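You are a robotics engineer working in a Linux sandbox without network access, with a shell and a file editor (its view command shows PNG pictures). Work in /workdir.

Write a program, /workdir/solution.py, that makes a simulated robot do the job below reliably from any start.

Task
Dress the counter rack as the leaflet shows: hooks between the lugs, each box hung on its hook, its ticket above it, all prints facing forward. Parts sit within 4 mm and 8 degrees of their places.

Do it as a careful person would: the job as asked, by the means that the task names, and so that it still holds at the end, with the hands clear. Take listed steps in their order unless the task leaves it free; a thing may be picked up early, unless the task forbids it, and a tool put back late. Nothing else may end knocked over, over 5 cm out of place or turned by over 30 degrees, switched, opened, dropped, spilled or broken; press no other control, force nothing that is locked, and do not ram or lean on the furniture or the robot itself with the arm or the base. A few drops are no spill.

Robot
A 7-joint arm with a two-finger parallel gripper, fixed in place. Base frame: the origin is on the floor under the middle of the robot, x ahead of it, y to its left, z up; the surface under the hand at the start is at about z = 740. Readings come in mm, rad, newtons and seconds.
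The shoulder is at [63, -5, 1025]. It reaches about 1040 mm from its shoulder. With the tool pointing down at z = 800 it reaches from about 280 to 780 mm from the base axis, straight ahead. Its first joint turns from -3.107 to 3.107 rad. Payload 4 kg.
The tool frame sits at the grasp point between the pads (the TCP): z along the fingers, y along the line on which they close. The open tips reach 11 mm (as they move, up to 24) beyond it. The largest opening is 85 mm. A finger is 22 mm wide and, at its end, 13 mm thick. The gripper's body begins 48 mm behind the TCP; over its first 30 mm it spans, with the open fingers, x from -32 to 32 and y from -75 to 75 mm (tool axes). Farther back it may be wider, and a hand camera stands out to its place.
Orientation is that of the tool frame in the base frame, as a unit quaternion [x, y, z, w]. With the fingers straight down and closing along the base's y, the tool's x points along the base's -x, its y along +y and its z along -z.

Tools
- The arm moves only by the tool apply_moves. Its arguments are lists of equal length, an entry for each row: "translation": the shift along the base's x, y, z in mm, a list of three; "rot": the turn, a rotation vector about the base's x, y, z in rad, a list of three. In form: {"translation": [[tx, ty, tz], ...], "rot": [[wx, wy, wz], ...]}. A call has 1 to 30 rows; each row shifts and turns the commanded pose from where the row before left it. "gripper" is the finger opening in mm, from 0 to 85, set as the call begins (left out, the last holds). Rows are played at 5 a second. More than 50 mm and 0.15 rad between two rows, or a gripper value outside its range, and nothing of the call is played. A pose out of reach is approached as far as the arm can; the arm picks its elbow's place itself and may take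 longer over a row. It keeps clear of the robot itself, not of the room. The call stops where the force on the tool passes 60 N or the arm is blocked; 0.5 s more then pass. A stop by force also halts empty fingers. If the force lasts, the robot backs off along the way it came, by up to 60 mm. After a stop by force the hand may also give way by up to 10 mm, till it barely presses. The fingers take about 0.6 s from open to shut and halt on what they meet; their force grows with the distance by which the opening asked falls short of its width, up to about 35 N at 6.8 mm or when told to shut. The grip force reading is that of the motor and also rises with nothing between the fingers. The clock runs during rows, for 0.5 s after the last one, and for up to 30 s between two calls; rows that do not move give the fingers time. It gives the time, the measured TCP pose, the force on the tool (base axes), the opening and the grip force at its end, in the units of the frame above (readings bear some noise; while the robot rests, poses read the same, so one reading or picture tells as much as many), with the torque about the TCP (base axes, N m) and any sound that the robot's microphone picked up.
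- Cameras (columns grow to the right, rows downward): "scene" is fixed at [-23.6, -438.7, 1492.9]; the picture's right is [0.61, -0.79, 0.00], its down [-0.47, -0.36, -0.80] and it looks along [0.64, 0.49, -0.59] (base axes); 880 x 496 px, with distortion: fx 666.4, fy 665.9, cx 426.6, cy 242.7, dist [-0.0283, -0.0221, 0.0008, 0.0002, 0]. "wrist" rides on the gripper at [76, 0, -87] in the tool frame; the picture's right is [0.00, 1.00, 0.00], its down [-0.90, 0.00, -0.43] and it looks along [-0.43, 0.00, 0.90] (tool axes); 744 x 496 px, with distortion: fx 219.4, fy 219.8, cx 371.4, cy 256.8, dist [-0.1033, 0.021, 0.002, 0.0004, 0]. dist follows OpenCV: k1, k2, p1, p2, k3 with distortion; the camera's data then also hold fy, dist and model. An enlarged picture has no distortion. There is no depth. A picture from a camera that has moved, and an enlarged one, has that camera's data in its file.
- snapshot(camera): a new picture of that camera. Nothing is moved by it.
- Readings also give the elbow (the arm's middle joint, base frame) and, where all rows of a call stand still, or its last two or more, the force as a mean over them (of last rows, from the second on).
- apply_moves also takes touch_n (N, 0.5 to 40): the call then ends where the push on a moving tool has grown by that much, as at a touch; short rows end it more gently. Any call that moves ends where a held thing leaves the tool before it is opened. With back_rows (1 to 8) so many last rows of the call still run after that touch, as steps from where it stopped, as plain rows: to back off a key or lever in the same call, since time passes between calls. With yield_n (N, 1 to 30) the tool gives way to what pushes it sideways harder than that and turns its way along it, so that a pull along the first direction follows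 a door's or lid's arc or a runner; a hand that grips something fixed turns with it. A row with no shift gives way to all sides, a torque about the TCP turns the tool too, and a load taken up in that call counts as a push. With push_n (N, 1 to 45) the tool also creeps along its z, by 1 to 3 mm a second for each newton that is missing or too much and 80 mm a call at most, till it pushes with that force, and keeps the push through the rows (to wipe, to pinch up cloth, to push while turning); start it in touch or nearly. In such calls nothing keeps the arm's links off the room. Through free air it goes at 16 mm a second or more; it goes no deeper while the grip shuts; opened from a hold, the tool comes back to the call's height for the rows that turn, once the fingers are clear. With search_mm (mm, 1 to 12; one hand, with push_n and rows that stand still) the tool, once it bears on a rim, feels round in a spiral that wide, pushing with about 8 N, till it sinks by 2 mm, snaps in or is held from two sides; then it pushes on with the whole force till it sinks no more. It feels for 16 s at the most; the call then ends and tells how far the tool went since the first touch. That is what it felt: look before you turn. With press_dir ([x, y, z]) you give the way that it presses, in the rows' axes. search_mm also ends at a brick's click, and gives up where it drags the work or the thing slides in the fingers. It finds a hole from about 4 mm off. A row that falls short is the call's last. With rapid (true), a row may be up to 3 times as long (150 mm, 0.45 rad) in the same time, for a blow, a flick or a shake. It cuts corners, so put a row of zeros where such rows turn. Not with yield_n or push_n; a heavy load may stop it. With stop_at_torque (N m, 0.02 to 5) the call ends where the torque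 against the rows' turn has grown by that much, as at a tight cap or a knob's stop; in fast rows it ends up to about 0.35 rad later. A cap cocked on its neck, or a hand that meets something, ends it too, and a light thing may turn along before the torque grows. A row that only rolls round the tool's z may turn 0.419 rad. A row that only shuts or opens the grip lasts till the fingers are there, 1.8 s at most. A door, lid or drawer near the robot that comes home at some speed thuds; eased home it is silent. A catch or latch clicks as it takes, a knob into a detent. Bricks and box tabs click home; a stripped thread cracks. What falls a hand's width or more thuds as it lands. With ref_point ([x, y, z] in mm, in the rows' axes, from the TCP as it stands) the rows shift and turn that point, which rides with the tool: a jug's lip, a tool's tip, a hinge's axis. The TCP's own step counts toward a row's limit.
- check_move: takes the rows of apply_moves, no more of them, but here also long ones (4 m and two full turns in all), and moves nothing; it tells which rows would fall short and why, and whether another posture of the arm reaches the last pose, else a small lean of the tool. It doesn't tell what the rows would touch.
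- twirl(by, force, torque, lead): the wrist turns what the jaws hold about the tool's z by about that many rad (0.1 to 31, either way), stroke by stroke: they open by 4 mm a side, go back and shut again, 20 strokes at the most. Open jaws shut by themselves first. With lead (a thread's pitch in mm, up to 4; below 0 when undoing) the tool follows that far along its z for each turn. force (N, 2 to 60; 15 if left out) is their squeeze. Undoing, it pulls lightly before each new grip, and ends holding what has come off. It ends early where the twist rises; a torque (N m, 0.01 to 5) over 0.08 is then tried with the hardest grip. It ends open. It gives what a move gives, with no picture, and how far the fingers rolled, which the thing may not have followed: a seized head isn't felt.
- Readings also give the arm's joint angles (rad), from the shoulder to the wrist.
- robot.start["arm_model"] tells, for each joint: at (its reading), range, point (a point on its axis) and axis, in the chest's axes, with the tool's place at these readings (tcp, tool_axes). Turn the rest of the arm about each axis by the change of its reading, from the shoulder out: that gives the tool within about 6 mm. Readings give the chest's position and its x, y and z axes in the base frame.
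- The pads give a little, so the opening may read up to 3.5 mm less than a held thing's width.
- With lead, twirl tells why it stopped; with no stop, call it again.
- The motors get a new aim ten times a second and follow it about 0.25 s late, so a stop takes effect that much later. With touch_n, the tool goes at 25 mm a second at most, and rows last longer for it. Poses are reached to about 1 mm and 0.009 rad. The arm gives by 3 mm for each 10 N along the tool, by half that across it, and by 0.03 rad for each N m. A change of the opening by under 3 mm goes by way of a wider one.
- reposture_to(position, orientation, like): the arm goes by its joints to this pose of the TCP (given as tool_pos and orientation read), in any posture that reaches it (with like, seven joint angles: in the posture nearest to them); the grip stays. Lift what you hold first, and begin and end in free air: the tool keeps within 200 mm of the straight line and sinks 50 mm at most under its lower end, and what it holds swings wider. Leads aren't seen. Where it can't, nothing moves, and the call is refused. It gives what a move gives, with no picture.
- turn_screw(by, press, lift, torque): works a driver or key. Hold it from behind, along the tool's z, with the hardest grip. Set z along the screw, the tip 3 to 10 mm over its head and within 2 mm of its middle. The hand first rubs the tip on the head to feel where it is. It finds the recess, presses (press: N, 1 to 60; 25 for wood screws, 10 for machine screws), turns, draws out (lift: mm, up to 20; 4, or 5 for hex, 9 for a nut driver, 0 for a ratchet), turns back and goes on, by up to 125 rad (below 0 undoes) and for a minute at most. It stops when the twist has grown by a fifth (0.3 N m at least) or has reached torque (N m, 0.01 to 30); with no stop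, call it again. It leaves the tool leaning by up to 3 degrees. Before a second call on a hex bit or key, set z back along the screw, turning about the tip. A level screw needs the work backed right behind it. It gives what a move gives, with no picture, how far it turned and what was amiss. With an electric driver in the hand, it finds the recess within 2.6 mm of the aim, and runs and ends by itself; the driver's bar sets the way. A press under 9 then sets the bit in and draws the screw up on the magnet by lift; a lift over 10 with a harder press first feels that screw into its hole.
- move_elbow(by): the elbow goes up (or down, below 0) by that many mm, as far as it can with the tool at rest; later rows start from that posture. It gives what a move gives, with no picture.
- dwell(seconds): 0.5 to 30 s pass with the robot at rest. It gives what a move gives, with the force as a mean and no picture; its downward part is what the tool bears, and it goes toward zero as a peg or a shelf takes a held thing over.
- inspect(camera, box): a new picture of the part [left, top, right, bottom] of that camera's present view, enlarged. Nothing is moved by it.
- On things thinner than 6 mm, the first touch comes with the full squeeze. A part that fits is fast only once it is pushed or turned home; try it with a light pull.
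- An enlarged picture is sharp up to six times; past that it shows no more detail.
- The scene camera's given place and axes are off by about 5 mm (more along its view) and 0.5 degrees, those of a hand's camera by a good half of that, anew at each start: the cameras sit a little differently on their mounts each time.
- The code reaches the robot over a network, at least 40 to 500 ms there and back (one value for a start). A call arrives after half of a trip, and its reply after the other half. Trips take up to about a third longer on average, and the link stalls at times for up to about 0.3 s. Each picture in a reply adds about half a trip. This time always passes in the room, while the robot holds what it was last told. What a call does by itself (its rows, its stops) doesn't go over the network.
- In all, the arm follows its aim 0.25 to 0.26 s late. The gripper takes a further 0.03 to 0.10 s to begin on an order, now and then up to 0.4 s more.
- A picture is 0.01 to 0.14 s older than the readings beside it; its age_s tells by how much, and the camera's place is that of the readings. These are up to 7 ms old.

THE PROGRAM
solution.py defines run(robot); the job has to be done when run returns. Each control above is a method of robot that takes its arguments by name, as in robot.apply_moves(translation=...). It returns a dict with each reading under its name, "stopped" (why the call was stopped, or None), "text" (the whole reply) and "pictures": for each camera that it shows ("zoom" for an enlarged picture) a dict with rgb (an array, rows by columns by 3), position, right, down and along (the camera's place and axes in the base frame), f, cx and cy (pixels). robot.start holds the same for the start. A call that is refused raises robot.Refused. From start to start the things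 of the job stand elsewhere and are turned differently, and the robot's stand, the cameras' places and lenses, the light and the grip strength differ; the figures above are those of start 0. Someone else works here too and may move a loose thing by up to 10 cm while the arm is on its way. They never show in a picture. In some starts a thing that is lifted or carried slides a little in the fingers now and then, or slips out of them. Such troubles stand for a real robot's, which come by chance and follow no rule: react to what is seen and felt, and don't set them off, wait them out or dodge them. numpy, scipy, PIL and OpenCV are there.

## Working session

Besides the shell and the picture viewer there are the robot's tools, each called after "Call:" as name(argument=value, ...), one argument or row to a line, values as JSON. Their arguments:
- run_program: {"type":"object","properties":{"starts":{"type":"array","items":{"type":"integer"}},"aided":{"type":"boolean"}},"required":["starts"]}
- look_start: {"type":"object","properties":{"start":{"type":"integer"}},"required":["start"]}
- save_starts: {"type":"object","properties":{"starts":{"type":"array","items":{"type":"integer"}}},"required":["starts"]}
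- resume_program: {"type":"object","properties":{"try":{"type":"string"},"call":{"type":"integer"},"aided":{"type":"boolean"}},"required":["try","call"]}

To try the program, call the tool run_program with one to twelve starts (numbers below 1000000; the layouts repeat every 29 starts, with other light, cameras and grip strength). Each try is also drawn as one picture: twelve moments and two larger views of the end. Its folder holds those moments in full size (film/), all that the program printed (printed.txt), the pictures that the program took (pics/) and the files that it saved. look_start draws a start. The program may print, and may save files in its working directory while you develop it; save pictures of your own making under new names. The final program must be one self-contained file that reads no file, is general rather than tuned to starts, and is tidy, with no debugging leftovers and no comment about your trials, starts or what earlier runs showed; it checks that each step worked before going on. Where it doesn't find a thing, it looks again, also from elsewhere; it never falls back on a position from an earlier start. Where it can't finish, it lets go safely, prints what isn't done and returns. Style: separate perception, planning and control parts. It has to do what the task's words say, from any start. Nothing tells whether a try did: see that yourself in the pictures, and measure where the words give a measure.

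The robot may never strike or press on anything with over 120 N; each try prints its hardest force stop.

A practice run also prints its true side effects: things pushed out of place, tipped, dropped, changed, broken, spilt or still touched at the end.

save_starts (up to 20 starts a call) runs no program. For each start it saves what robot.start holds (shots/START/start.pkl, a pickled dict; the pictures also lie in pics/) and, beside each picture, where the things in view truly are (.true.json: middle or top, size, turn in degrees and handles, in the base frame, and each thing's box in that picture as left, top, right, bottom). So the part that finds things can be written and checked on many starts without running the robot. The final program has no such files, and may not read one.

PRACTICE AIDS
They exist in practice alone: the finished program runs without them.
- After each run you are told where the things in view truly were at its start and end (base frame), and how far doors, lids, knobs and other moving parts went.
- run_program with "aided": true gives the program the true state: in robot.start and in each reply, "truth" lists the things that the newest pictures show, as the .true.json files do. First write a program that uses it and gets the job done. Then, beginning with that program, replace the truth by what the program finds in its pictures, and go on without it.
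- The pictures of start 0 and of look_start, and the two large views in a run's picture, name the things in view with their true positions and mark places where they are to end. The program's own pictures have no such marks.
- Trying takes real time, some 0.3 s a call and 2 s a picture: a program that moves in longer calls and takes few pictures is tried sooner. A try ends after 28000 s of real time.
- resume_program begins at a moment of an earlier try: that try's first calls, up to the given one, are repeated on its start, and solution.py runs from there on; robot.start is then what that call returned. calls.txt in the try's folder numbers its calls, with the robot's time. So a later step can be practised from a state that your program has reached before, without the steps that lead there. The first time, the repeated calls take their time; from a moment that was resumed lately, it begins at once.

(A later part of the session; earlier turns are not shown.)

```bash
cd /workdir && cat src/c_fit.py src/d_find.py src/e_scene.py
```

```text
# ======================================================================================
# Perception: pictures, and how well a shape at a place agrees with them
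# ======================================================================================

DIRECTIONS = 8
HUES = {"red": (2, 9, 0.42), "green": (134, 30, 0.22), "blue": (220, 18, 0.36),     # hue, its leeway,
        "yellow": (50, 9, 0.5), "wood": (27, 9, 0.26)}                              # least saturation


def sample(image, pixels):
    """Bilinear look-up of an image at an array of pixels."""
    flat = pixels.reshape(-1, 2).astype(np.float32)
    rows = np.zeros((-(-len(flat) // 1024) * 1024, 2), np.float32)
    rows[:len(flat)] = flat
    out = cv2.remap(image, rows.reshape(-1, 1024, 2), None, cv2.INTER_LINEAR, borderMode=cv2.BORDER_REPLICATE)
    return out.reshape(len(rows), -1)[:len(flat)].reshape(pixels.shape[:-1] + image.shape[2:])


def blur(image, sigma):
    return cv2.GaussianBlur(image, (0, 0), sigma)


def plain_grey(rgb):
    """The usual colour of a picture's dull, fairly bright parts: the table's, where that fills the view."""
    pixels = rgb[::4, ::4].reshape(-1, 3).astype(float)
    top = pixels.max(axis=1)
    dull = pixels[(np.ptp(pixels, axis=1) < 0.3 * top) & (top < 215)]
    return np.median(dull[dull.sum(axis=1) >= np.percentile(dull.sum(axis=1), 35)], axis=0)


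class View:
    """A picture with its camera.  `given` is the camera's reported pose and `pose` the corrected one;
    `hand` lists the blocks of the robot's hand that stood in the view; `grey` is the table's colour."""

    def __init__(self, picture, correction=np.eye(4), grey=None):
        self.rgb = np.ascontiguousarray(picture["rgb"])
        axes = np.column_stack([picture["right"], picture["down"], picture["along"]])
        self.given = pose(picture["position"], Rotation.from_matrix(axes).as_matrix())
        self.pose = self.given @ correction
        self.focal = np.array([picture["f"], picture.get("fy", picture["f"])], float)
        self.centre = np.array([picture["cx"], picture["cy"]], float)
        self.lens = np.array(picture.get("dist", np.zeros(5)), float)
        self.size = np.array(self.rgb.shape[1::-1])
        self.grey = plain_grey(self.rgb) if grey is None else grey
        self.tool, self.hand = None, []
        self._kept = {}

    @property
    def eye(self):
        return self.pose[:3, 3]

    def _keep(self, key, make):
        if key not in self._kept:
            self._kept[key] = make()
        return self._kept[key]

    def pixels(self, local):
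        """Where points, given in the camera's frame, lie in the picture."""
        x, y = (np.clip(local[..., i] / np.maximum(local[..., 2], 1e-3), -2.6, 2.6) for i in (0, 1))
        if self.lens.any():
            k1, k2, p1, p2, k3 = self.lens
            rr = np.minimum(x * x + y * y, 6.0 if k2 > 0 else 1.5)
            gain = 1 + rr * (k1 + rr * (k2 + rr * k3))
            x, y = (x * gain + 2 * p1 * x * y + p2 * (rr + 2 * x * x),
                    y * gain + p1 * (rr + 2 * y * y) + 2 * p2 * x * y)
        return np.stack([x, y], axis=-1) * self.focal + self.centre

    def project(self, points):
        return self.pixels(apply(inverse(self.pose), points))

    def scale(self, point):
        """Pixels to the mm at this point."""
        return self.focal[0] / max((point - self.eye) @ self.pose[:3, 2], 50.0)

    def sees(self, points, blockers=(), margin=4):
        pixels = self.project(points)
        seen = np.all((pixels > margin) & (pixels < self.size - 1 - margin), axis=-1)
        seen &= (points - self.eye) @ self.pose[:3, 2] > 20
        for block in [*self.hand, *blockers]:
            seen &= ~block.hides(self.eye, points)
        return seen

    def depths(self, blockers):
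        """For every fourth pixel, the depth at which the hand or one of these blocks ends the view."""
        def rays():
            pixels = 4 * grid(range(self.size[1] // 4 + 1), range(self.size[0] // 4 + 1))[:, None, ::-1] + 1.5
            matrix = np.array([[self.focal[0], 0, self.centre[0]], [0, self.focal[1], self.centre[1]], [0, 0, 1]])
            flat = cv2.undistortPoints(np.ascontiguousarray(pixels), matrix, self.lens).reshape(-1, 2)
            return np.column_stack([flat, np.ones(len(flat))]).reshape(-1, self.size[0] // 4 + 1, 3)
        ways = self._keep("rays", rays)
        depths = np.full(ways.shape[:2], np.inf, np.float32)
        for block in placed([*self.hand, *blockers], inverse(self.pose)):
            pixels = np.clip(self.pixels(block.corners()) / 4, -9, 999)
            (x0, y0), (x1, y1) = np.maximum(pixels.min(axis=0) - 3, 0), np.maximum(pixels.max(axis=0) + 4, 0)
            part = np.s_[int(y0):int(y1), int(x0):int(x1)]
            depths[part] = np.minimum(depths[part], block.entry(np.zeros(3), ways[part]))
        return depths

    def blurred(self, sigma):
        step = round(np.log(max(sigma, 0.7) / 0.7) / np.log(1.5))
        return self._keep(("blurred", step), lambda: blur(self.rgb.astype(np.float32), 0.7 * 1.5 ** step))

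    def _paints(self):
        hue, saturation, value = cv2.split(cv2.cvtColor(self.blurred(0.7) / np.float32(self.grey), cv2.COLOR_RGB2HSV))
        maps = {name: ramp(np.abs((hue - middle + 180) % 360 - 180), leeway + 6, leeway)
                * ramp(saturation, least - 0.1, least + 0.1) * ramp(value, 0.15, 0.3)
                for name, (middle, leeway, least) in HUES.items()}
        maps["white"] = ramp(saturation, 0.3, 0.14) * ramp(value, 0.3, 0.7) * (0.6 + 0.4 * ramp(value, 1.05, 1.3))
        maps["dark"] = ramp(value, 0.8, 0.65) * ramp(saturation, 0.5, 0.3)
        return [maps[name] for name in PAINTS[:-1]]

    def _edges(self, sigma):
        image = np.log(self.blurred(sigma) + 15)
        gx, gy = (cv2.Sobel(image, -1, dx, 1 - dx) * np.float32(np.hypot(sigma, 0.8) * 0.31) for dx in (1, 0))
        xx, xy, yy = ((a * b).mean(axis=2) for a, b in ((gx, gx), (gx, gy), (gy, gy)))
        for angle in (np.arange(DIRECTIONS) * 2 * np.pi / DIRECTIONS).astype(np.float32):
            across = np.sqrt(np.maximum(2 * (np.cos(angle) * (yy - xx) - 2 * np.sin(angle) * xy) - xx - yy, 0))
            yield ramp(across, 0.02, 1.02) / (ramp(across, 0.02, 1.02) + 0.06)

    def layers(self, radius):
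        """Maps that are high within about this many pixels of an edge in each direction, and of each paint."""
        step = round(np.log2(max(radius, 1.0)) * 2)
        radius = 2 ** (step / 2)
        shrink = max(1.0, radius / 2)

        def small(image):
            return cv2.resize(image, None, fx=1 / shrink, fy=1 / shrink, interpolation=cv2.INTER_AREA)

        def make():
            disc = cv2.getStructuringElement(cv2.MORPH_ELLIPSE, (2 * int(0.6 * radius) + 1,) * 2)
            edges = np.array([blur(small(cv2.dilate(e, disc)), 0.6 * radius / shrink)
                              for e in self._edges(max(0.7, radius / 6))])
            clutter = blur(edges.mean(axis=0), 2 * radius / shrink)
            paints = [blur(small(p), 0.7 * radius / shrink) for p in self._keep("paints", self._paints)]
            corners = np.minimum(edges, np.roll(edges, DIRECTIONS // 2, axis=0)).max(axis=0)
            paints.append(2.5 * corners * paints[PAINTS.index("white")])
            return np.concatenate([1.6 * (edges - 0.6 * clutter), 1.5 * np.array(paints) - 0.5]).astype(np.float16)
        return self._keep(("layers", step), make), shrink


class Sight:
    """A view made ready for scoring things near a point, to within a leeway in mm.  Blockers hide what lies
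    behind them; the parts of the picture that show `taken` blocks count for nothing else."""

    def __init__(self, view, point, leeway, blockers=(), taken=()):
        self.view, self.back, self.stride = view, inverse(view.pose), int(1 + leeway)
        self.layers, self.shrink = view.layers(leeway * view.scale(point))
        self.depths = view.depths(blockers)
        if taken:
            self.depths[np.isfinite(view.depths(taken))] = 0

    def look_up(self, local, layers):
        """The layers' values at points in the camera's frame; which are in the picture, and which in sight."""
        pixels = self.view.pixels(local) + 0.5
        inside = np.all((pixels > 2) & (pixels < self.view.size - 2 - self.shrink), axis=-1) & (local[..., 2] > 20)
        pixels[~inside] = 0
        (x, y), (column, row) = (np.moveaxis((pixels / k).astype(int), -1, 0) for k in (self.shrink, 4))
        return self.layers[layers, y, x], inside, inside & (local[..., 2] < self.depths[row, column] + 4)

    def tally(self, shape, places):
        """Sums of agreement, of weight seen and of weight hidden, for places turned much like the first."""
        locally = self.back @ places
        eye = inverse(locally[0])[:3, 3]
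        marks, ways = shape.edges_seen(eye, self.stride)
        dabs, paints, areas = shape.paint_seen(eye)
        along = self.view.pixels(apply(locally[0], marks + ways)) - self.view.pixels(apply(locally[0], marks))
        directions = np.rint(bearing(along.T) / np.pi * DIRECTIONS).astype(int) % DIRECTIONS
        weights = np.r_[np.full(len(marks), 0.6 / max(len(marks), 1)), 0.4 * areas / max(areas.sum(), 1)]
        values, inside, seen = self.look_up(apply(locally, np.vstack([marks, dabs])),
                                            np.r_[directions, DIRECTIONS + paints])
        return (values.astype(np.float32) * seen) @ weights, seen @ weights, (inside & ~seen) @ weights


def scores(shape, sights, places, doubt=0.0):
    """How well the shape, at each of these places, agrees with the sights: about 0.2 by chance, 1 at best.
    With doubt, that share of what is hidden counts against the place."""
    total, seen, hidden = np.sum([sight.tally(shape, places) for sight in sights], axis=0)
    return total / (seen + doubt * hidden + 0.12)


class Guess:
    """A place that is in doubt by sigma, along and about the axes of a frame."""

    def __init__(self, place, frame, sigma):
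        self.place, self.frame, self.sigma = place, frame, np.array(sigma, float)
        self._in_frame = inverse(frame) @ place

    def at(self, x):
        return self.frame @ nudge(x) @ self._in_frame


def climb(shape, sights, guess, x=np.zeros(6), spread=1.0, rounds=5, count=250, doubt=0.0):
    """Search near the guess, from its offset x on, for the offset that scores best.  Gives it and its score."""
    dice = np.random.default_rng(0)
    for shrink in spread * 0.6 ** np.arange(rounds):
        trials = x + np.vstack([np.zeros(6), dice.normal(size=(count, 6))]) * guess.sigma * shrink
        score = scores(shape, sights, guess.at(trials), doubt)
        best = np.argmax(score - 0.004 * ((trials / guess.sigma) ** 2).sum(axis=1))
        x = trials[best]
    return x, score[best]


def edge_rows(view, shape, model, x, sigma, reach, blockers):
    """For the shape's visible edge points: the contrast peaks across each (their offsets in steps and
    their worth), and the steps by which one sigma of each unknown moves the point."""
    locally = model(x, view)
    points, ways = shape.edges_seen(inverse(locally)[:3, 3])
    seen = view.sees(apply(view.pose @ locally, points), blockers)
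    if not seen.any():
        return None
    points, ways = points[seen], ways[seen]
    pixels = view.pixels(apply(locally, points))
    along = unit(view.pixels(apply(locally, points + 0.5 * ways)) - pixels)
    normal = along[:, ::-1] * (1, -1)
    step = max(0.5, reach * view.focal[0] / np.median(apply(locally, points)[:, 2]) / 16)
    slope = np.column_stack([((view.pixels(apply(model(x + probe, view), points)) - pixels) * normal).sum(axis=1)
                             for probe in np.diag(sigma * 0.01)]) * 100 / step
    line = pixels[:, None] + np.arange(-18, 19)[None, :, None] * step * normal[:, None]
    side = along[:, None] * max(1.5, step)
    colour = sum(sample(view.blurred(0.8 * step), line + k * side) for k in (-1, 0, 1)) / 3
    contrast = (np.linalg.norm(colour[:, 2:] - colour[:, :-2], axis=2)
                / np.sqrt(colour[:, 1:-1].mean(axis=2) / 100 + 0.25) / min(1.0, step))
    middle, left, right = contrast[:, 1:-1], contrast[:, :-2], contrast[:, 2:]
    peak = (middle >= left) & (middle > right)
    offsets = np.arange(-16, 17) + peak * 0.5 * (right - left) / np.maximum(2 * middle - left - right, 1e-6)
    return offsets, peak * middle / (middle + 25), slope


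def fit_edges(views, shape, model, sigma, x, reaches=(2.0, 1.2), blockers=()):
    """Refine the unknowns x, each expected within its sigma of 0, so that the shape's edges lie on those
    in the views.  model(x, view) gives the shape's pose in the camera's frame; reaches are the half widths,
    in mm, of the strips searched beside the edges.  Gives x and the share of edge points that were found."""
    sigma, support = np.asarray(sigma, float), 0.0
    for reach in reaches:
        rows = [r for r in (edge_rows(v, shape, model, x, sigma, reach, blockers) for v in views) if r]
        if sum(len(r[0]) for r in rows) < 12:
            return x, 0.0
        offsets, worths, slope = map(np.vstack, zip(*rows))
        step, index = np.zeros(len(x)), np.arange(len(slope))
        for width in (5, 4, 3, 2.5, 2, 2, 2):
            near = worths * np.exp(-0.5 * np.minimum(((offsets - (slope @ step)[:, None]) / width) ** 2, 60))
            best = near.argmax(axis=1)
            weight = near[index, best] * min(1.0, 60 / len(slope)) / width
            step = np.linalg.solve(slope.T @ (slope * weight[:, None]) + np.eye(len(x)),
                                   slope.T @ (weight * offsets[index, best]) - x / sigma)
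        x, support = x + step * sigma, np.mean(near[index, best] > 0.15)
    return x, support


class Fit(namedtuple("Fit", "place score support")):
    """A place with its score and the share of the shape's edges that were found there."""

    @property
    def worth(self):
        return self.score + self.support

    @property
    def sure(self):
        return self.worth > 1.15


def refine(shape, views, guess, blockers=(), leeways=(2.5, 1.0)):
    """The shape's place near a guess, to a fraction of a mm.  Coarse searches, fine ones and the guess itself
    each give a start; the one whose edges then fit best is taken."""
    starts, sights, fits = [np.zeros(6)], [], []
    for stage, leeway in enumerate(leeways):
        sights = [Sight(view, guess.frame[:3, 3], leeway, blockers) for view in views]
        starts = [climb(shape, sights, guess, x, spread=0.4 ** stage, count=400)[0] for x in starts] + [np.zeros(6)]
    for x in starts:
        x, support = fit_edges(views, shape, lambda x, view: inverse(view.pose) @ guess.at(x), guess.sigma, x,
                               blockers=blockers)
        fit = Fit(guess.at(x), scores(shape, sights, guess.at(x)[None])[0], support)
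        fits.append((fit.worth - 0.01 * ((x / guess.sigma) ** 2).sum(), fit))
    keep_fit(shape, views, guess, blockers, leeways)  # DEV
    return max(fits, key=lambda item: item[0])[1]


# ======================================================================================
# Perception: finding things on the table, and the hand camera's true place
# ======================================================================================

def about(place, shape, slide, sink, lean, turn):
    """A guess that may be off sideways, in height, in lean and about the vertical."""
    return Guess(place, pose(apply(place, shape.middle)), (slide, slide, sink, lean, lean, turn))


def pad_frame(tool, width):
    """The frame between the pads in which a held thing may slide: x from pad to pad, z as near upright as can be."""
    across = tool[:3, 1]
    back = unit(np.cross(UP, across))
    return pose(apply(tool, (0, 0, tip_reach(width) - 8)), np.column_stack([across, back, np.cross(across, back)]))


def between_pads(hand, shape):
    """A thing's pose in the tool frame once the pads have squared it and brought it to their middle."""
    axis = hand[:3, np.abs(hand[1, :2]).argmax()]
    middle = apply(hand, shape.middle)
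    square = pose(middle * (1, 0, 1), np.cross(axis, np.sign(axis[1]) * BACK))
    return square @ pose(-middle) @ hand


def showing(views, point, margin=10):
    return [view for view in views if view.sees(np.array([point]), margin=margin)[0]]


def hinted_patches(sights, paint, points, height, step):
    """Patches of a grid of points near which, at this height above them, some sight shows the paint."""
    hinted = np.zeros(points.shape[:2], np.uint8)
    for sight in sights:
        values, _, seen = sight.look_up(apply(sight.back, points + height * UP), DIRECTIONS + PAINTS.index(paint))
        hinted |= seen & (values > 0.0)
    disc = cv2.getStructuringElement(cv2.MORPH_ELLIPSE, (3 if paint == "corner" else 11,) * 2)
    points = points[cv2.dilate(hinted, disc) > 0]
    cells = (points[:, :2] // (24 * step)) @ (1000, 1)
    return [points[cells == cell] for cell in np.unique(cells)]


def ground(table, area, step, blocks):
    """A grid of points in an area (x from, to, y from, to) of the table, or on top of the low blocks there."""
    xs, ys = np.arange(area[0], area[1] + 1, step), np.arange(area[2], area[3] + 1, step)
    points = apply(table, grid(xs, ys, [0]))
    for block in blocks:
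        top = block.corners()[:, 2].max()
        if top < table[2, 3] + 20:
            over = np.all(np.abs(apply(inverse(block.frame), points)[:, :2]) < block.half[:2], axis=1)
            points[over, 2] = top
    return points.reshape(len(xs), len(ys), 3)


def distinct(fits, shape, count):
    """The best few of these fits, without those that are much like a better one."""
    kept, corners = [], corners_of(shape.blocks)
    for fit in sorted(fits, key=lambda fit: -fit.score):
        if all(np.abs(apply(fit.place, corners) - apply(other.place, corners)).max() > 12 for other in kept):
            kept.append(fit)
        if len(kept) == count:
            break
    return kept


def search(thing, rests, views, points, others=(), taken=(), step=5.0):
    """The likeliest places, best first, of a thing in one of these rests over a grid of points.
    `others` are the blocks of all known things, and `taken` those of the ones that bear nothing."""
    shape, loose, fits = thing.shape, rests is thing.fallen, []
    floor = points[..., 2].min()
    centres = [view.eye + view.pose[:3, 2] * (view.eye[2] - floor) / max(-view.pose[2, 2], 0.5) for view in views]
    sights = [Sight(view, centre, step, others, taken) for view, centre in zip(views, centres)]
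    turns = np.linspace(0, 2 * np.pi, 24 if np.ptp(corners_of(shape.blocks)) < 150 else 48, endpoint=False)
    for rest in rests:
        height = apply(rest, shape.middle)[2]
        for patch in hinted_patches(sights, thing.paint, points, height, step):
            near = [sight for sight in sights if sight.view.sees(patch[::7] + height * UP).any()]
            places = nudge(np.hstack([patch, 0 * patch]))
            for turn in turns if near else ():
                turned = places @ pose(turn=turn * UP) @ rest
                score = scores(shape, near, turned, doubt=0.3)
                fits += [Fit(turned[i], score[i], 0) for i in np.argsort(-score)[:3]]
    for count, leeway in ((40 if loose else 12, 0.6 * step), (10 if loose else 4, 0.3 * step)):
        sights, rough, fits = [Sight(v, c, leeway, others, taken) for v, c in zip(views, centres)], fits, []
        for fit in distinct(rough, shape, count):
            sink, lean = (2 * leeway, 0.06 * leeway) if loose else (0.3, 0.015)
            guess = about(fit.place, shape, leeway, sink, lean, 0.04 * leeway)
            near = [sight for sight in sights if showing([sight.view], guess.frame[:3, 3], -30)]
            if near:
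                x, score = climb(shape, near, guess, count=200, doubt=0.3)
                sunk = floor - apply(guess.at(x), shape.blocks[0].corners())[:, 2].min()
                if sunk < 5 and clearance(shape.blocks[:1], guess.at(x)[None], others)[0] > -4:
                    fits.append(Fit(guess.at(x), score, 0))
    return distinct(fits, shape, 4)


def print_ahead(box, place, views, blockers=()):
    """Above 0 if a box at this place has its print on the right side, below 0 if not; 0 if neither broad side
    shows.  The printed side has the box's colour in its upper half, and the other side is white."""
    (w, d, h), votes = box.shape.blocks[0].half, []
    for view, side in itertools.product(views, (-1, 1)):
        points = apply(place, grid(np.linspace(-0.8, 0.8, 12) * w, [side * d], np.linspace(-1.0, -0.25, 10) * h))
        facing = side * place[:3, 1] @ unit(view.eye - points.mean(axis=0))
        points = points[view.sees(points, blockers)]
        if facing > 0.3 and len(points) > 50:
            colours = sample(view.blurred(0.7), view.project(points)) / view.grey
            tints = 1.5 * (colours[:, ORDER.index(box.paint)] - colours.mean(axis=1)) / (colours.max(axis=1) + 0.01)
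            votes.append(-side * facing * np.clip((tints.mean() / HUES[box.paint][2] - 0.25) / 0.15, -1, 1))
    return sum(votes)


def levelled(place, shape, blocks):
    """The place set flat on the table, or on the low block under it, if it is nearly so."""
    middle, axis = apply(place, shape.middle), place[:3, np.abs(place[2, :3]).argmax()]
    turn = np.cross(axis, np.sign(axis[2]) * UP)
    flat = pose(middle, turn) @ pose(-middle) @ place
    floor = ground(pose([*middle[:2], TABLE_Z]), (0, 0, 0, 0), 1.0, blocks)[0, 0, 2]
    sunk = floor - apply(flat, corners_of(shape.blocks))[:, 2].min()
    return shifted(flat, sunk * UP) if abs(sunk) < 2.0 and np.linalg.norm(turn) < 0.07 else place


def calibrate(views, rack, blockers):
    """The rack's place and the correction to the hand camera's pose that agree with views of the rack
    from several sides, and the share of the rack's edges that is then found."""
    def model(x, view):
        return inverse(view.given @ nudge(x)) @ rack @ nudge([*x[6:9], 0, 0, x[9]])

    sigma = np.array([3, 3, 3, 0.006, 0.006, 0.006, 20, 20, 0.3, 0.06])
    corners, seen = corners_of(RACK.blocks), []
    for view in views:
        fit = refine(RACK, [view], about(rack, RACK, 12, 3, 0.006, 0.03), blockers, leeways=(10, 4, 1.5))
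        seen.append(view.project(apply(fit.place, corners)))

    def misses(x):
        pixels = [view.pixels(apply(model(x, view), corners)) for view in views]
        return np.r_[0.3 * np.subtract(pixels, seen).ravel(), x / sigma]

    x = least_squares(misses, np.zeros(10), x_scale=sigma, loss="soft_l1").x
    x, support = fit_edges(views, RACK, model, sigma, x, (2.0, 1.5, 1.2), blockers)
    return rack @ nudge([*x[6:9], 0, 0, x[9]]), nudge(x), support


# ======================================================================================
# What is known of the table, and where the parts belong
# ======================================================================================

class Scene:
    """`rack` is the rack's place; `table` is where it first stood, and the rest of the room is known from there."""

    def __init__(self):
        self.rack = self.table = None
        self.hooks = [a_hook(f"{side} hook") for side in ("left", "middle", "right")]
        self.boxes, self.tickets = [a_box(colour) for colour in ORDER], [a_ticket(colour) for colour in ORDER]
        self.holders = holders()
        self.parts = self.hooks + self.boxes + self.tickets
        self.things = self.boxes + self.holders + self.tickets + self.hooks
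        for index, part in enumerate(self.parts):
            part.seat = index % 3

    def move_rack(self, place):
        """Note a new place of the rack; what is on it goes with it."""
        for part in self.parts:
            if part.done:
                part.place = place @ inverse(self.rack) @ part.place
        self.rack = place

    def blocks(self, *but):
        """The blocks of the rack and of all known things but these."""
        rack = [] if self.rack is None else placed(RACK.blocks, self.rack)
        return rack + [block for thing in self.things if thing not in but for block in thing.blocks()]

    def taken(self, *but):
        """The blocks of the known parts but these."""
        return [block for part in self.parts if part not in but for block in part.blocks()]

    def obstacles(self, *but):
        """Those blocks, and the table with what else stands on and around it: the leaflet, the things at
        its left end, the next table and the wall."""
        if self.rack is None:
            return [Block((-2000, -2000, 0), (2000, 2000, TABLE_Z + 270))]
        left, right, front, back = FREE_TABLE
        room = [Block((-1500, front - 100, -200), (1500, back + 100, 0)),
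                Block((-1200, 0, 0), (-125, 200, 285), pose((0, 58, 0), (-0.3, 0, 0))),
                Block((-1200, front, 0), (left - 10, back, 150)), Block((right + 20, front, 0), (1200, back, 40)),
                Block((-1500, back, 0), (1500, back + 100, 1200))]
        return self.blocks(*but) + placed(room, self.rack if self.table is None else self.table)

    def seat(self, index):
        return self.rack @ pose(((index - 1) * PITCH, 0, BAR_TOP))

    def goal(self, part):
        """Where the leaflet has this part."""
        below = PRONG_Z - HANGS_BELOW
        offset = {"hook": (0, 0, 0), "box": (0, -HANGS_AHEAD, below), "ticket": (0, 0, HEAD_TOP)}[part.kind]
        return self.seat(part.seat) @ pose(offset)

    def dipped(self, hook):
        """Where a hook on the bar is once its box has tipped it forward."""
        along = (inverse(self.goal(hook)) @ hook.place)[0, 3]
        return self.goal(hook) @ pose((along, -0.5, 0.15), HOOK_DIP * RIGHT)

    def way_in(self, part):
        """The places through which a part passes onto the rack."""
        if part.kind == "hook":
            return [self.goal(part) @ pose(height * UP) for height in (PLATE + 10, PLATE / 2, 0)]
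        hook = self.hooks[part.seat].place
        if part.kind == "ticket":
            return [hook @ pose((0, 0, HEAD_TOP + height)) for height in (TONGUE + 10, 0)]
        slips_back = 2.5
        prong = [PRONG_TIP + 15 * FRONT, PRONG_TIP, (0, PRONG_BEND + 2, PRONG_Z), (0, -HANGS_AHEAD - slips_back, PRONG_Z)]
        places = [pose(apply(hook, point) + HOLE_MIDDLE * DOWN, self.rack[:3, :3]) for point in prong]
        return places + [shifted(places[-1], (HANGS_BELOW - HOLE_MIDDLE) * DOWN)]

    def way_out(self, part):
        """The places through which a part came to where it is; it leaves through them backwards."""
        if part.kind == "box" and self.hooks[part.seat].done and apart(part.place, self.goal(part))[0] < 35:
            way = [pose(place[:3, 3], part.place[:3, :3]) for place in self.way_in(part)[:3]]
            return way + [shifted(part.place, 5 * UP), part.place]
        hung = part.kind != "box" and part.place[2, 2] > 0.9
        lift = 15 if not hung else PLATE + 10 if part.kind == "hook" else TONGUE + 10
        return [shifted(part.place, lift * UP), part.place]

    def misfit(self, part):
        """How far a part is from its place, as a share of what the task allows."""
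        corners = corners_of(part.shape.blocks)
        middle, goal = (corners.min(axis=0) + corners.max(axis=0)) / 2, self.goal(part)
        return max(np.linalg.norm(apply(part.place, middle) - apply(goal, middle)) / 4.0,
                   apart(part.place, goal)[1] / np.radians(8))
```

```bash
cd /workdir && cat src/k_arm.py src/l_plan.py src/m_control.py
```

```text
# ======================================================================================
# Planning: the arm's postures
# ======================================================================================

def tool_turn(heading, tilt):
    """The tool's rotation with the fingers leaning by tilt toward heading, the camera on that side."""
    c, s, ct, st = np.cos(heading), np.sin(heading), np.cos(tilt), np.sin(tilt)
    x, z = np.array([c * ct, s * ct, st]), np.array([c * st, s * st, -ct])
    return np.column_stack([x, np.cross(z, x), z])


class Kinematics:
    """The arm as a shoulder, an elbow and a wrist, with its lengths taken from the robot's own model.
    The third joint swivels the elbow; for a given swivel the other joints follow in closed form."""

    SWIVELS = np.array([0.0, 0.35, -0.35, 0.7, -0.7, 1.1, -1.1])
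    SENSES = np.array([UP, BACK, DOWN, BACK, DOWN, BACK, DOWN])

    def __init__(self, start):
        model = start["arm_model"]
        chest = pose(start["chest position"], np.array(start["chest axes"]).T)
        self.low, self.high = np.array(model["range"]).T
        points = apply(chest, np.vstack([model["point"], model["tcp"]]))
        self.shoulder = np.array([*points[0, :2], points[1, 2]])
        turns = self._turns(np.array(model["at"]))
        upper, fore = (points[3] - self.shoulder) @ turns[2], (points[5] - points[3]) @ turns[3]
        aside = (points[2] - self.shoulder) @ turns[1][:, 1]
        self.upper, self.fore = upper[2], fore[2]
        self.offsets = aside, (points[5] - points[2]) @ turns[3][:, 1]
        self.hand = (points[7] - points[5]) @ turns[6][:, 2]

    def _turns(self, joints):
        turns = [Rotation.from_rotvec(joints[..., i, None] * self.SENSES[i]).as_matrix() for i in range(7)]
        return list(itertools.accumulate(turns, np.matmul))

    def _wrist(self, swivel, bend):
        """The wrist's place, seen from the shoulder with the first two joints at zero."""
        out, (a, b) = self.fore * np.sin(bend), self.offsets
        return np.stack([out * np.cos(swivel) + b * np.sin(swivel), a + b * np.cos(swivel) - out * np.sin(swivel),
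                         self.upper + self.fore * np.cos(bend)], axis=-1)

    def tools(self, joints):
        """The tool's poses for rows of joint angles."""
        turns, out = self._turns(joints), np.tile(np.eye(4), (len(joints), 1, 1))
        wrist = self.shoulder + (turns[1] @ self._wrist(joints[:, 2], joints[:, 3])[..., None])[..., 0]
        out[:, :3, :3], out[:, :3, 3] = turns[6] * (-1, -1, 1), wrist + self.hand * turns[6][..., 2]
        return out

    def joints(self, tools, swivel):
        """Joint angles for these poses of the tool; the elbow is straight where one is out of reach."""
        wrist, (a, b) = tools[:, :3, 3] - self.hand * tools[:, :3, 2] - self.shoulder, self.offsets
        rest = (wrist ** 2).sum(axis=1) - self.upper ** 2 - self.fore ** 2 - a * a - b * b - 2 * a * b * np.cos(swivel)
        along, across = 2 * self.fore * self.upper, -2 * self.fore * a * np.sin(swivel)
        bend = np.arctan2(across, along) + np.arccos(np.clip(rest / np.hypot(along, across), -1, 1))
        x, y, z = self._wrist(swivel, bend).T
        out = np.sqrt(np.maximum(wrist[:, 0] ** 2 + wrist[:, 1] ** 2 - y * y, 1.0))
        joints = np.zeros((len(tools), 7))
        joints[:, :4] = np.column_stack([bearing(wrist.T) - np.arctan2(y, out),
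                                         np.arctan2(out, wrist[:, 2]) - np.arctan2(x, z), 0 * x + swivel, bend])
        m = np.swapaxes(self._turns(joints)[3], 1, 2) @ tools[:, :3, :3] * (-1, -1, 1)
        side = np.where(m[:, 0, 2] < 0, -1, 1)
        joints[:, 4] = -np.arctan2(side * m[:, 1, 2], side * m[:, 0, 2])
        joints[:, 5] = side * np.arccos(np.clip(m[:, 2, 2], -1, 1))
        joints[:, 6] = -np.arctan2(side * m[:, 2, 1], -side * m[:, 2, 0])
        return wrap(joints)

    def strain(self, joints):
        """How awkward postures are: near a joint's end, stretched, with a straight wrist or the elbow aside."""
        room = np.minimum(joints - self.low, self.high - joints)
        strain = (0.5 * joints[:, 2] ** 2 + 8 * (np.maximum(0, 0.4 - room) ** 2).sum(axis=1)
                  + 8 * np.maximum(0, 0.35 - np.abs(joints[:, 5])) ** 2 + 3 * np.maximum(0, 0.75 - joints[:, 3]) ** 2)
        return np.where((room.min(axis=1) < 0.08) | (joints[:, 3] < 0.3), np.inf, strain)

    def posture(self, tools):
        """The strain of the easiest way to follow these poses, and its joint angles at each of them."""
        tools, count = np.array(tools), len(self.SWIVELS)
        joints = self.joints(np.tile(tools, (count, 1, 1)), np.repeat(self.SWIVELS, len(tools)))
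        strain = self.strain(joints).reshape(count, -1).max(axis=1)
        joints = joints.reshape(count, -1, 7)
        strain[np.abs(np.diff(joints, axis=1)).max(axis=(1, 2), initial=0) > 1.2] = np.inf
        return strain.min(), joints[strain.argmin()]


# ======================================================================================
# Planning: grips, routes and viewpoints
# ======================================================================================

STAND_OFF = 70.0            # the open hand comes and goes along its own axis by this much
CRUISE = 125.0              # loose things reach no higher above the table
OPENINGS = (16.0, 8.0)      # the fingers open by the first of these for which there is room

# Poses of the tool in a thing's frame that are all turned alike, each with what speaks against it.
Grips = namedtuple("Grips", "tools width costs")
# One move of a part: the grip (the tool in its frame) and, unless it goes onto the rack, its way to a rest.
Transfer = namedtuple("Transfer", "tool width rest")


class Trouble(Exception):
    """A step could not be planned, or did not go as planned."""


class Refusal(Trouble):
    """The robot did not take a call."""


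def hand_room(gap, tools, obstacles):
    """How much room the hand has at these poses; all of it but the fingers is to keep a margin."""
    blocks = hand_blocks(round(gap))
    return clearance(blocks[:4] + placed(blocks[4:], np.eye(4), grow=3.0), tools, obstacles, far=10.0)


def approach_room(gap, tools, obstacles):
    """How much room the open hand has on its way to each of these poses."""
    ways = tools[:, None] @ nudge(grid([0], [0], np.linspace(0, -STAND_OFF, 4), [0], [0], [0]))
    return hand_room(gap, ways.reshape(-1, 4, 4), obstacles).reshape(-1, 4).min(axis=1)


def grips_across(shape, held, axis, point, bites, asides, favourite, cost=0.0):
    """Grips that close on a block along the thing's x or y axis, from all around that axis.  The finger tips
    reach beyond the point by the bites.  Wide contact is best, and a lean near the favourite one."""
    width, flat = 2 * held.half[axis], [1 - axis, 2]
    outline = held.corners()[Block.SIGNS[:, axis] > 0][[0, 1, 3, 2]][:, flat].astype(np.float32)
    pad = np.array([(-11, 0, 0), (11, 0, 0), (11, 0, -36), (-11, 0, -36)]) + tip_reach(width) * UP
    shifts = grid(asides, [0], np.subtract(bites, tip_reach(width)), [0], [0], [0])
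    for lean, side in itertools.product(np.arange(-15, 17) * np.pi / 16, (1, -1)):
        tools = pose(point, tool_turn((1 - axis) * np.pi / 2 + (side < 0) * np.pi, side * lean)) @ nudge(shifts)
        areas = np.array([cv2.intersectConvexConvex(outline, p[:, flat].astype(np.float32))[0]
                          for p in apply(tools, pad)])
        good = (areas > 0.04 * held.half[flat].prod() * 4 ** (held.half.min() > 2)) & (areas > 3)
        good &= approach_room(width + OPENINGS[1], tools, shape.blocks) > 2
        good &= clearance(hand_blocks(round(width))[4:], tools, shape.blocks) > 2
        if good.any():
            costs = cost + 0.5 * abs(lean - favourite) + 0.5 * np.log(600 / areas[good]) + 0.02 * np.abs(shifts[good, 0])
            yield Grips(tools[good], width, costs + 0.25 * (side * lean < 0))


@functools.lru_cache(maxsize=None)
def grips_on(kind, shape):
    first, lean = shape.blocks[0], np.pi / 8
    if kind == "hook":
        clip = Block((-HEAD_WIDTH / 2, -HEAD_DEPTH / 2, -18), (HEAD_WIDTH / 2, HEAD_DEPTH / 2, HEAD_TOP))
        return [*grips_across(shape, clip, 1, (0, 0, 0), np.arange(-2, 15, 2), (-5, 0, 5), 0.0),
                *grips_across(shape, first, 0, shape.middle, np.arange(-4, 9), (-9, -6, -3, 0, 3, 6, 9), lean, 0.3)]
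    if kind == "box":
        return [*grips_across(shape, first, 0, (0, 0, -22), np.arange(-4, 11, 2), (-4, 0, 4), lean),
                *grips_across(shape, first, 1, (0, 0, -25), np.arange(-4, 11, 4), (0,), 0.0, 0.5)]
    return list(grips_across(shape, first, 0, (0, 0, 20), np.arange(-12, 11.5, 0.5), (-6, 0, 6), lean))


class Planner:
    def __init__(self, kinematics, scene):
        self.kinematics, self.scene = kinematics, scene

    def efforts(self, grips, places, obstacles):
        """For each of these grips, how hard it is to hold a thing through the places, with the open hand
        coming or going at the last one; infinite where that cannot be done."""
        out, usual = np.full(len(grips.tools), np.inf), grips.tools[grips.costs.argmin()]
        tools = [places[0] @ usual, places[-1] @ usual]
        strain = self.kinematics.posture(tools + [tools[1] @ pose(STAND_OFF * DOWN)])[0]
        if np.isfinite(strain) and tools[1][2, 2] < 0.25:
            held = np.array(places)[:, None] @ grips.tools
            room = hand_room(grips.width, held.reshape(-1, 4, 4), obstacles).reshape(len(places), -1).min(axis=0)
            for extra, opening in enumerate(OPENINGS):
                untried = np.flatnonzero((room > 0.25) & np.isinf(out))
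                if len(untried):
                    free = untried[approach_room(grips.width + opening, held[-1, untried], obstacles) > 1.0]
                    out[free] = strain + 0.4 * extra + 0.05 * np.maximum(2 - room[free], 0)
        return out

    def usable(self, families, places, obstacles):
        """The grips that serve at these places, with the effort there added to their costs."""
        for grips in families:
            costs = grips.costs + self.efforts(grips, places, obstacles)
            if np.isfinite(costs).any():
                yield Grips(grips.tools[np.isfinite(costs)], grips.width, costs[np.isfinite(costs)])

    def opening(self, width, tool, obstacles):
        room = [approach_room(width + opening, tool[None], obstacles)[0] for opening in OPENINGS]
        return width + (OPENINGS[0] if room[0] > min(1.0, room[1] - 0.1) else OPENINGS[1])

    def free_spots(self, part, count=3):
        """Points on the table, far from everything else and handy for the arm."""
        scene = self.scene
        points = apply(scene.table, grid(np.arange(-380, 310, 20), np.arange(-200, 1, 20), [0]))
        post = [Block((-1, -1, 2), (1, 1, 60))]
        room = clearance(post, nudge(np.hstack([points, 0 * points])), scene.blocks(part), far=140.0)
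        reach = np.linalg.norm((points - self.kinematics.shoulder)[:, :2], axis=1)
        worth, spots = room - 0.25 * np.abs(reach - 480), []
        for _ in range(count):
            spots.append(points[worth.argmax()])
            worth[np.linalg.norm(points - spots[-1], axis=1) < 90] = -np.inf
        return spots

    def rests(self, part, rests):
        """Ways down to these rests, in free spots and turned all around."""
        others = self.scene.blocks(part)
        for spot, rest, turn in itertools.product(self.free_spots(part), rests, np.arange(8) * np.pi / 4):
            place = pose(spot, turn * UP) @ rest
            if clearance(part.shape.blocks, place[None], others)[0] > 15:
                yield [shifted(place, 15 * UP), place]

    def can_leave(self, part, place, tool, width):
        load = hand_blocks(round(width)) + placed(part.shape.blocks, inverse(tool))
        return bool(self.escapes(place @ tool, load, self.scene.obstacles(part)))

    def best_grip(self, part, families, *hovers):
        """The cheapest of these grips with which the part gets into free air from each of these places."""
        for grips in sorted(families, key=lambda grips: grips.costs.min()):
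            tool = grips.tools[grips.costs.argmin()]
            if all(self.can_leave(part, hover, tool, grips.width) for hover in hovers):
                return grips.costs.min(), tool, grips.width
        return np.inf, None, None

    def transfer(self, part):
        """The next move of a part: onto the rack, or else to a rest from which it can go there.
        A ticket's rests lean back, so that it falls over with its print up."""
        obstacles, way_out, way_in = self.scene.obstacles(part), self.scene.way_out(part), self.scene.way_in(part)
        families = grips_on(part.kind, part.shape)
        picks = list(self.usable(families, way_out, obstacles))
        cost, tool, width = self.best_grip(part, self.usable(picks, way_in, obstacles), way_out[0], way_in[0])
        if cost < 4:
            return Transfer(tool, width, None)
        best, puts = (cost, Transfer(tool, width, None)), list(self.usable(families, way_in, obstacles))
        for way in self.rests(part, part.halfway):
            cost, tool, width = self.best_grip(part, self.usable(picks, way, obstacles), way_out[0], way[0])
            if part.kind == "ticket":
                cost += 3.0
            elif cost < best[0]:
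                cost += min((grips.costs.min() for grips in self.usable(puts, way, obstacles)), default=5.0)
            if cost + 1 < best[0]:
                best = (cost + 1, Transfer(tool, width, way))
        if np.isinf(best[0]):
            raise Trouble(f"no grip takes the {part.name} from where it lies")
        return best[1]

    def put_down(self, part, tool, width):
        """A way to set a held part down in a free spot."""
        grips, obstacles = Grips(tool[None], width, np.zeros(1)), self.scene.obstacles(part)
        ways = list(self.rests(part, part.halfway + part.fallen))
        efforts = [self.efforts(grips, [way[0], shifted(way[1], 2 * UP)], obstacles)[0] - (way[1] @ tool)[2, 2] ** 2
                   for way in ways]
        if not np.isfinite(efforts).any():
            raise Trouble(f"there is no room to set the {part.name} down")
        return ways[int(np.argmin(efforts))]

    def free_air(self, obstacles):
        return obstacles + [Block((-2000, -2000, 0), (2000, 2000, TABLE_Z + CRUISE))]

    def escapes(self, tool, load, obstacles, margin=20.0):
        """Short straight ways from a pose into free air, as lists of poses, shortest first."""
        home = unit((self.kinematics.shoulder - tool[:3, 3]) * (1, 1, 0))
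        asides = [0 * UP, -50 * tool[:3, 2], *(110 * pose(turn=a * UP)[:3, :3] @ home for a in (0, 0.8, -0.8))]
        least, found = min(clearance(load, tool[None], obstacles)[0] - 0.5, 6.0), []
        for aside, slope in itertools.product(asides, (0.0, 0.6)):
            corner = shifted(tool, aside)
            if clearance(load, between([tool, corner]), obstacles).min() < least:
                continue
            tops = np.array([shifted(corner, height * (UP + slope * home)) for height in np.arange(0, 271, 15.0)])
            passable = np.minimum.accumulate(clearance(load, tops, obstacles)) >= least
            free = np.flatnonzero(passable & (clearance(load, tops, self.free_air(obstacles)) > margin))
            for index in free[:7:3]:
                way = [tool] + [corner] * bool(aside.any()) + [tops[index]] * bool(index)
                if np.isfinite(self.kinematics.posture(way)[0]) or len(way) == 1:
                    found.append((1.5 * np.linalg.norm(aside) + 15 * index * (1 + slope), way))
            if len(found) >= 6:
                break
        return sorted(found, key=lambda item: item[0])

    def route(self, tool, joints, goals, load, obstacles):
        """How the hand and its load get to the first of the goals, in a posture that lets the others follow:
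        the poses of a straight way out, the joint angles to swing to, and the poses of a straight way in."""
        kinematics, free_air, arrivals = self.kinematics, self.free_air(obstacles), []
        for length, way in self.escapes(goals[0], load, obstacles):
            strain, postures = kinematics.posture(way[::-1] + list(goals[1:]))
            if np.isfinite(strain):
                arrivals.append((length + 100 * strain, postures[0], way[::-1][1:]))
        pairs = itertools.product(self.escapes(tool, load, obstacles), arrivals)
        for (_, way_out), (_, end, way_in) in sorted(pairs, key=lambda pair: pair[0][0] + pair[1][0]):
            before, after = kinematics.joints(np.array([tool, way_out[-1]]), joints[2])
            line = np.linspace(joints + wrap(after - before), end, 40)
            if clearance(load, kinematics.tools(line), free_air).min() > 15:
                return way_out[1:], end, way_in
        raise Trouble("no free route")

    def viewpoint(self, points, camera, load, heading, slant, distance, subject=None):
        """A pose of the tool from which its camera sees these points, from about this way and distance."""
        middle, obstacles = np.mean(points, axis=0), self.free_air(self.scene.obstacles())
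        blockers, best = self.scene.blocks(subject), (np.inf, None)
        wishes = grid((0, 0.35, -0.35, 0.8, -0.8, 1.4, -1.4, 2.2, -2.2), (0, 0.2, -0.2, 0.4), (0, 60, -50, 130))
        wishes = sorted((0.8 * abs(a) + 1.5 * abs(b) + 0.003 * abs(c), a, b, c) for a, b, c in wishes)
        for cost, turned, lower, farther in wishes:
            if cost >= best[0]:
                break
            turn = tool_turn(heading + turned, slant + lower + 0.15)
            eye = middle - (distance + farther) * tool_turn(heading + turned, slant + lower)[:, 2]
            tool = pose(eye - turn @ camera[:3, 3], turn)
            cost += self.kinematics.posture([tool])[0]
            if cost < best[0] and clearance(hand_blocks(85) + load, tool[None], obstacles)[0] > 30:
                if subject is not None and blockers:
                    cost += 3 * np.any([block.hides(eye, points) for block in blockers], axis=0).mean()
                best = min(best, (cost, tool), key=lambda item: item[0])
        if best[1] is None:
            raise Trouble("no viewpoint within reach")
        return best[1]


# ======================================================================================
# Control: moving the arm and taking pictures
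# ======================================================================================

class Arm:
    """The robot's calls in terms of poses.  While `width` is set, a thing that wide is in the fingers,
    and `load` lists its blocks in the tool frame."""

    def __init__(self, robot):
        self.robot, self.width, self.load = robot, None, []
        self.kinematics = Kinematics(robot.start)
        self._read(robot.start)
        self.lens = View(robot.start["pictures"]["wrist"])
        self.mounts = [inverse(self.tool) @ self.lens.given]
        self.correction, self.grey = np.eye(4), None

    def _read(self, reply):
        self.tool = pose(reply["tool_pos"], Rotation.from_quat(reply["orientation"]).as_matrix())
        self.joints, self.gap, self.stopped = np.array(reply["joint angles"]), reply["finger_gap"], reply["stopped"]
        self.reply = reply  # DEV
        if self.width and self.gap < self.width - 5:
            self.width, self.load = None, []
            note("LOST", self, self.tool, "")  # DEV
            raise Trouble("the part slipped from the fingers")

    def _call(self, control, **arguments):
        try:
            self._read(getattr(self.robot, control)(**arguments))
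        except self.robot.Refused as refusal:
            raise Refusal(f"{control} was refused: {refusal}") from refusal

    def _rows(self, shifts, turns, **options):
        self._call("apply_moves", translation=np.array(shifts).tolist(), rot=np.array(turns).tolist(), **options)

    def move(self, *goals, speed=150.0, **options):
        """Go through these poses on straight lines; true if the way was not cut short."""
        shifts, turns = [], []
        for start, goal in zip((self.tool,) + goals, goals):
            shift, turn = goal[:3, 3] - start[:3, 3], turn_between(start, goal)
            rows = 1 + int(max(np.linalg.norm(shift) * 5 / speed, np.linalg.norm(turn) / 0.13))
            shifts += [shift / rows] * rows
            turns += [turn / rows] * rows
        for i in range(0, len(shifts), 30):
            self._rows(shifts[i:i + 30], turns[i:i + 30], **options)
            note("move", self, goals[-1], options)  # DEV
            if self.stopped:
                return False
        return not goals or apart(self.tool, goals[-1])[0] < 8

    def go(self, *goals, speed=150.0):
        if not self.move(*goals, speed=speed):
            raise Trouble(f"a move was cut short: {self.stopped}")

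    def feel(self, *goals, speed=20.0, force=4.0):
        """Go through these poses gently; true if nothing was touched on the way."""
        return self.move(*goals, speed=speed, touch_n=force)

    def settle(self, goal, within=0.5):
        """Take out what is left of the distance to a goal in free air."""
        for _ in range(4):
            distance, angle = apart(self.tool, goal)
            if distance < within and angle < 0.006:
                break
            self.go(goal, speed=60.0)

    def grip(self, gap, **options):
        self.width, self.load = None, []
        self._rows(np.zeros((4, 3)), np.zeros((4, 3)), gripper=float(min(gap, 85.0)), **options)
        note("grip", self, self.tool, gap)  # DEV

    def swing(self, joints, stride=1.0):
        """Go by the joints to this posture, in legs short enough to keep to the planned arc.
        A leg that is refused is split."""
        legs = int(np.ceil(np.max(np.abs(joints - self.joints) / (0.7, 0.5, 0.7, 0.7, 1.0, 1.0, 1.5)) / stride - 0.01))
        for posture in np.linspace(self.joints, joints, legs + 1)[1:]:
            tool = self.kinematics.tools(posture[None])[0]
            try:
                self._call("reposture_to", position=tool[:3, 3].tolist(), like=posture.tolist(),
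                           orientation=Rotation.from_matrix(tool[:3, :3]).as_quat().tolist())
            except Refusal:
                log("  REFUSED", self.joints, posture, stride)  # DEV
                if stride < 0.1:
                    raise
                self.swing(posture, stride / 3)
            note("swing", self, tool, f"{self.joints} off {np.abs(self.joints - posture).max():.2f}")  # DEV
            if self.stopped or apart(self.tool, tool)[0] > 15:
                raise Trouble(f"a swing was cut short: {self.stopped}")

    @property
    def mount(self):
        """The hand camera's reported pose in the tool frame, averaged over the pictures so far."""
        mounts = np.array(self.mounts)
        return pose(mounts[:, :3, 3].mean(axis=0), Rotation.from_matrix(mounts[:, :3, :3]).mean().as_matrix())

    def picture(self, points=None, margin=10.0):
        """A picture from the hand camera at rest: all of its view, or enlarged around these points."""
        self._call("dwell", seconds=0.5)
        if points is None:
            picture = self.robot.snapshot(camera="wrist")["pictures"]["wrist"]
        else:
            local, size = apply(inverse(self.tool @ self.mount @ self.correction), points), self.lens.size
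            pixels, extra = self.lens.pixels(local), margin * self.lens.focal[0] / max(np.median(local[:, 2]), 50.0)
            half = size * np.clip(np.max((np.ptp(pixels, axis=0) / 2 + extra) / size), 1 / 12, 1 / 2)
            middle = np.clip((pixels.min(axis=0) + pixels.max(axis=0)) / 2, half, size - half)
            box = [int(round(edge)) for edge in (*(middle - half), *(middle + half))]
            reply = self.robot.inspect(camera="wrist", box=box)
            picture = reply["pictures"]["zoom"]
            self.seen = reply.get("truth")  # DEV
        view = View(picture, self.correction, self.grey)
        self.mounts.append(inverse(self.tool) @ view.given)
        view.tool = view.given @ inverse(self.mount)
        view.hand = placed(hand_outline(self.gap), view.tool)
        keep_picture(view, picture, self)  # DEV
        return view


class Pilot:
    """Takes the hand, with what it holds, from place to place."""

    def __init__(self, arm, scene):
        self.arm, self.scene, self.planner = arm, scene, Planner(arm.kinematics, scene)

    def travel(self, goals, proceed=lambda: True):
        """Go to the first of these poses, in a posture from which the others can be followed.  Before it
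        leaves free air the hand asks whether to proceed; true if it did."""
        arm = self.arm
        blocks = hand_blocks(round(arm.gap)) + arm.load
        way_out, joints, way_in = self.planner.route(arm.tool, arm.joints, goals, blocks, self.scene.obstacles())
        arm.go(*way_out)
        arm.swing(joints)
        if not proceed():
            return False
        arm.go(*way_in, speed=100.0)
        return True

    def face(self, points, heading, slant, distance, subject=None):
        """Bring the hand camera to see these points from about this way and distance."""
        camera = self.arm.mount @ self.arm.correction
        self.travel([self.planner.viewpoint(points, camera, self.arm.load, heading, slant, distance, subject)])

    def look_here(self, points, margin=10.0):
        view = self.arm.picture(points, margin)
        view.hand += placed(self.arm.load, view.tool)
        return view

    def look(self, points, headings, slant, distance, subject=None, margin=10.0):
        """Pictures of these points, from as many of these headings as can be reached."""
        views = []
        for heading in headings:
            try:
                self.face(points, heading, slant, distance, subject)
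            except Trouble as trouble:
                print(f"A view is left out: {trouble}")
                continue
            views.append(self.look_here(points, margin))
        return views
```

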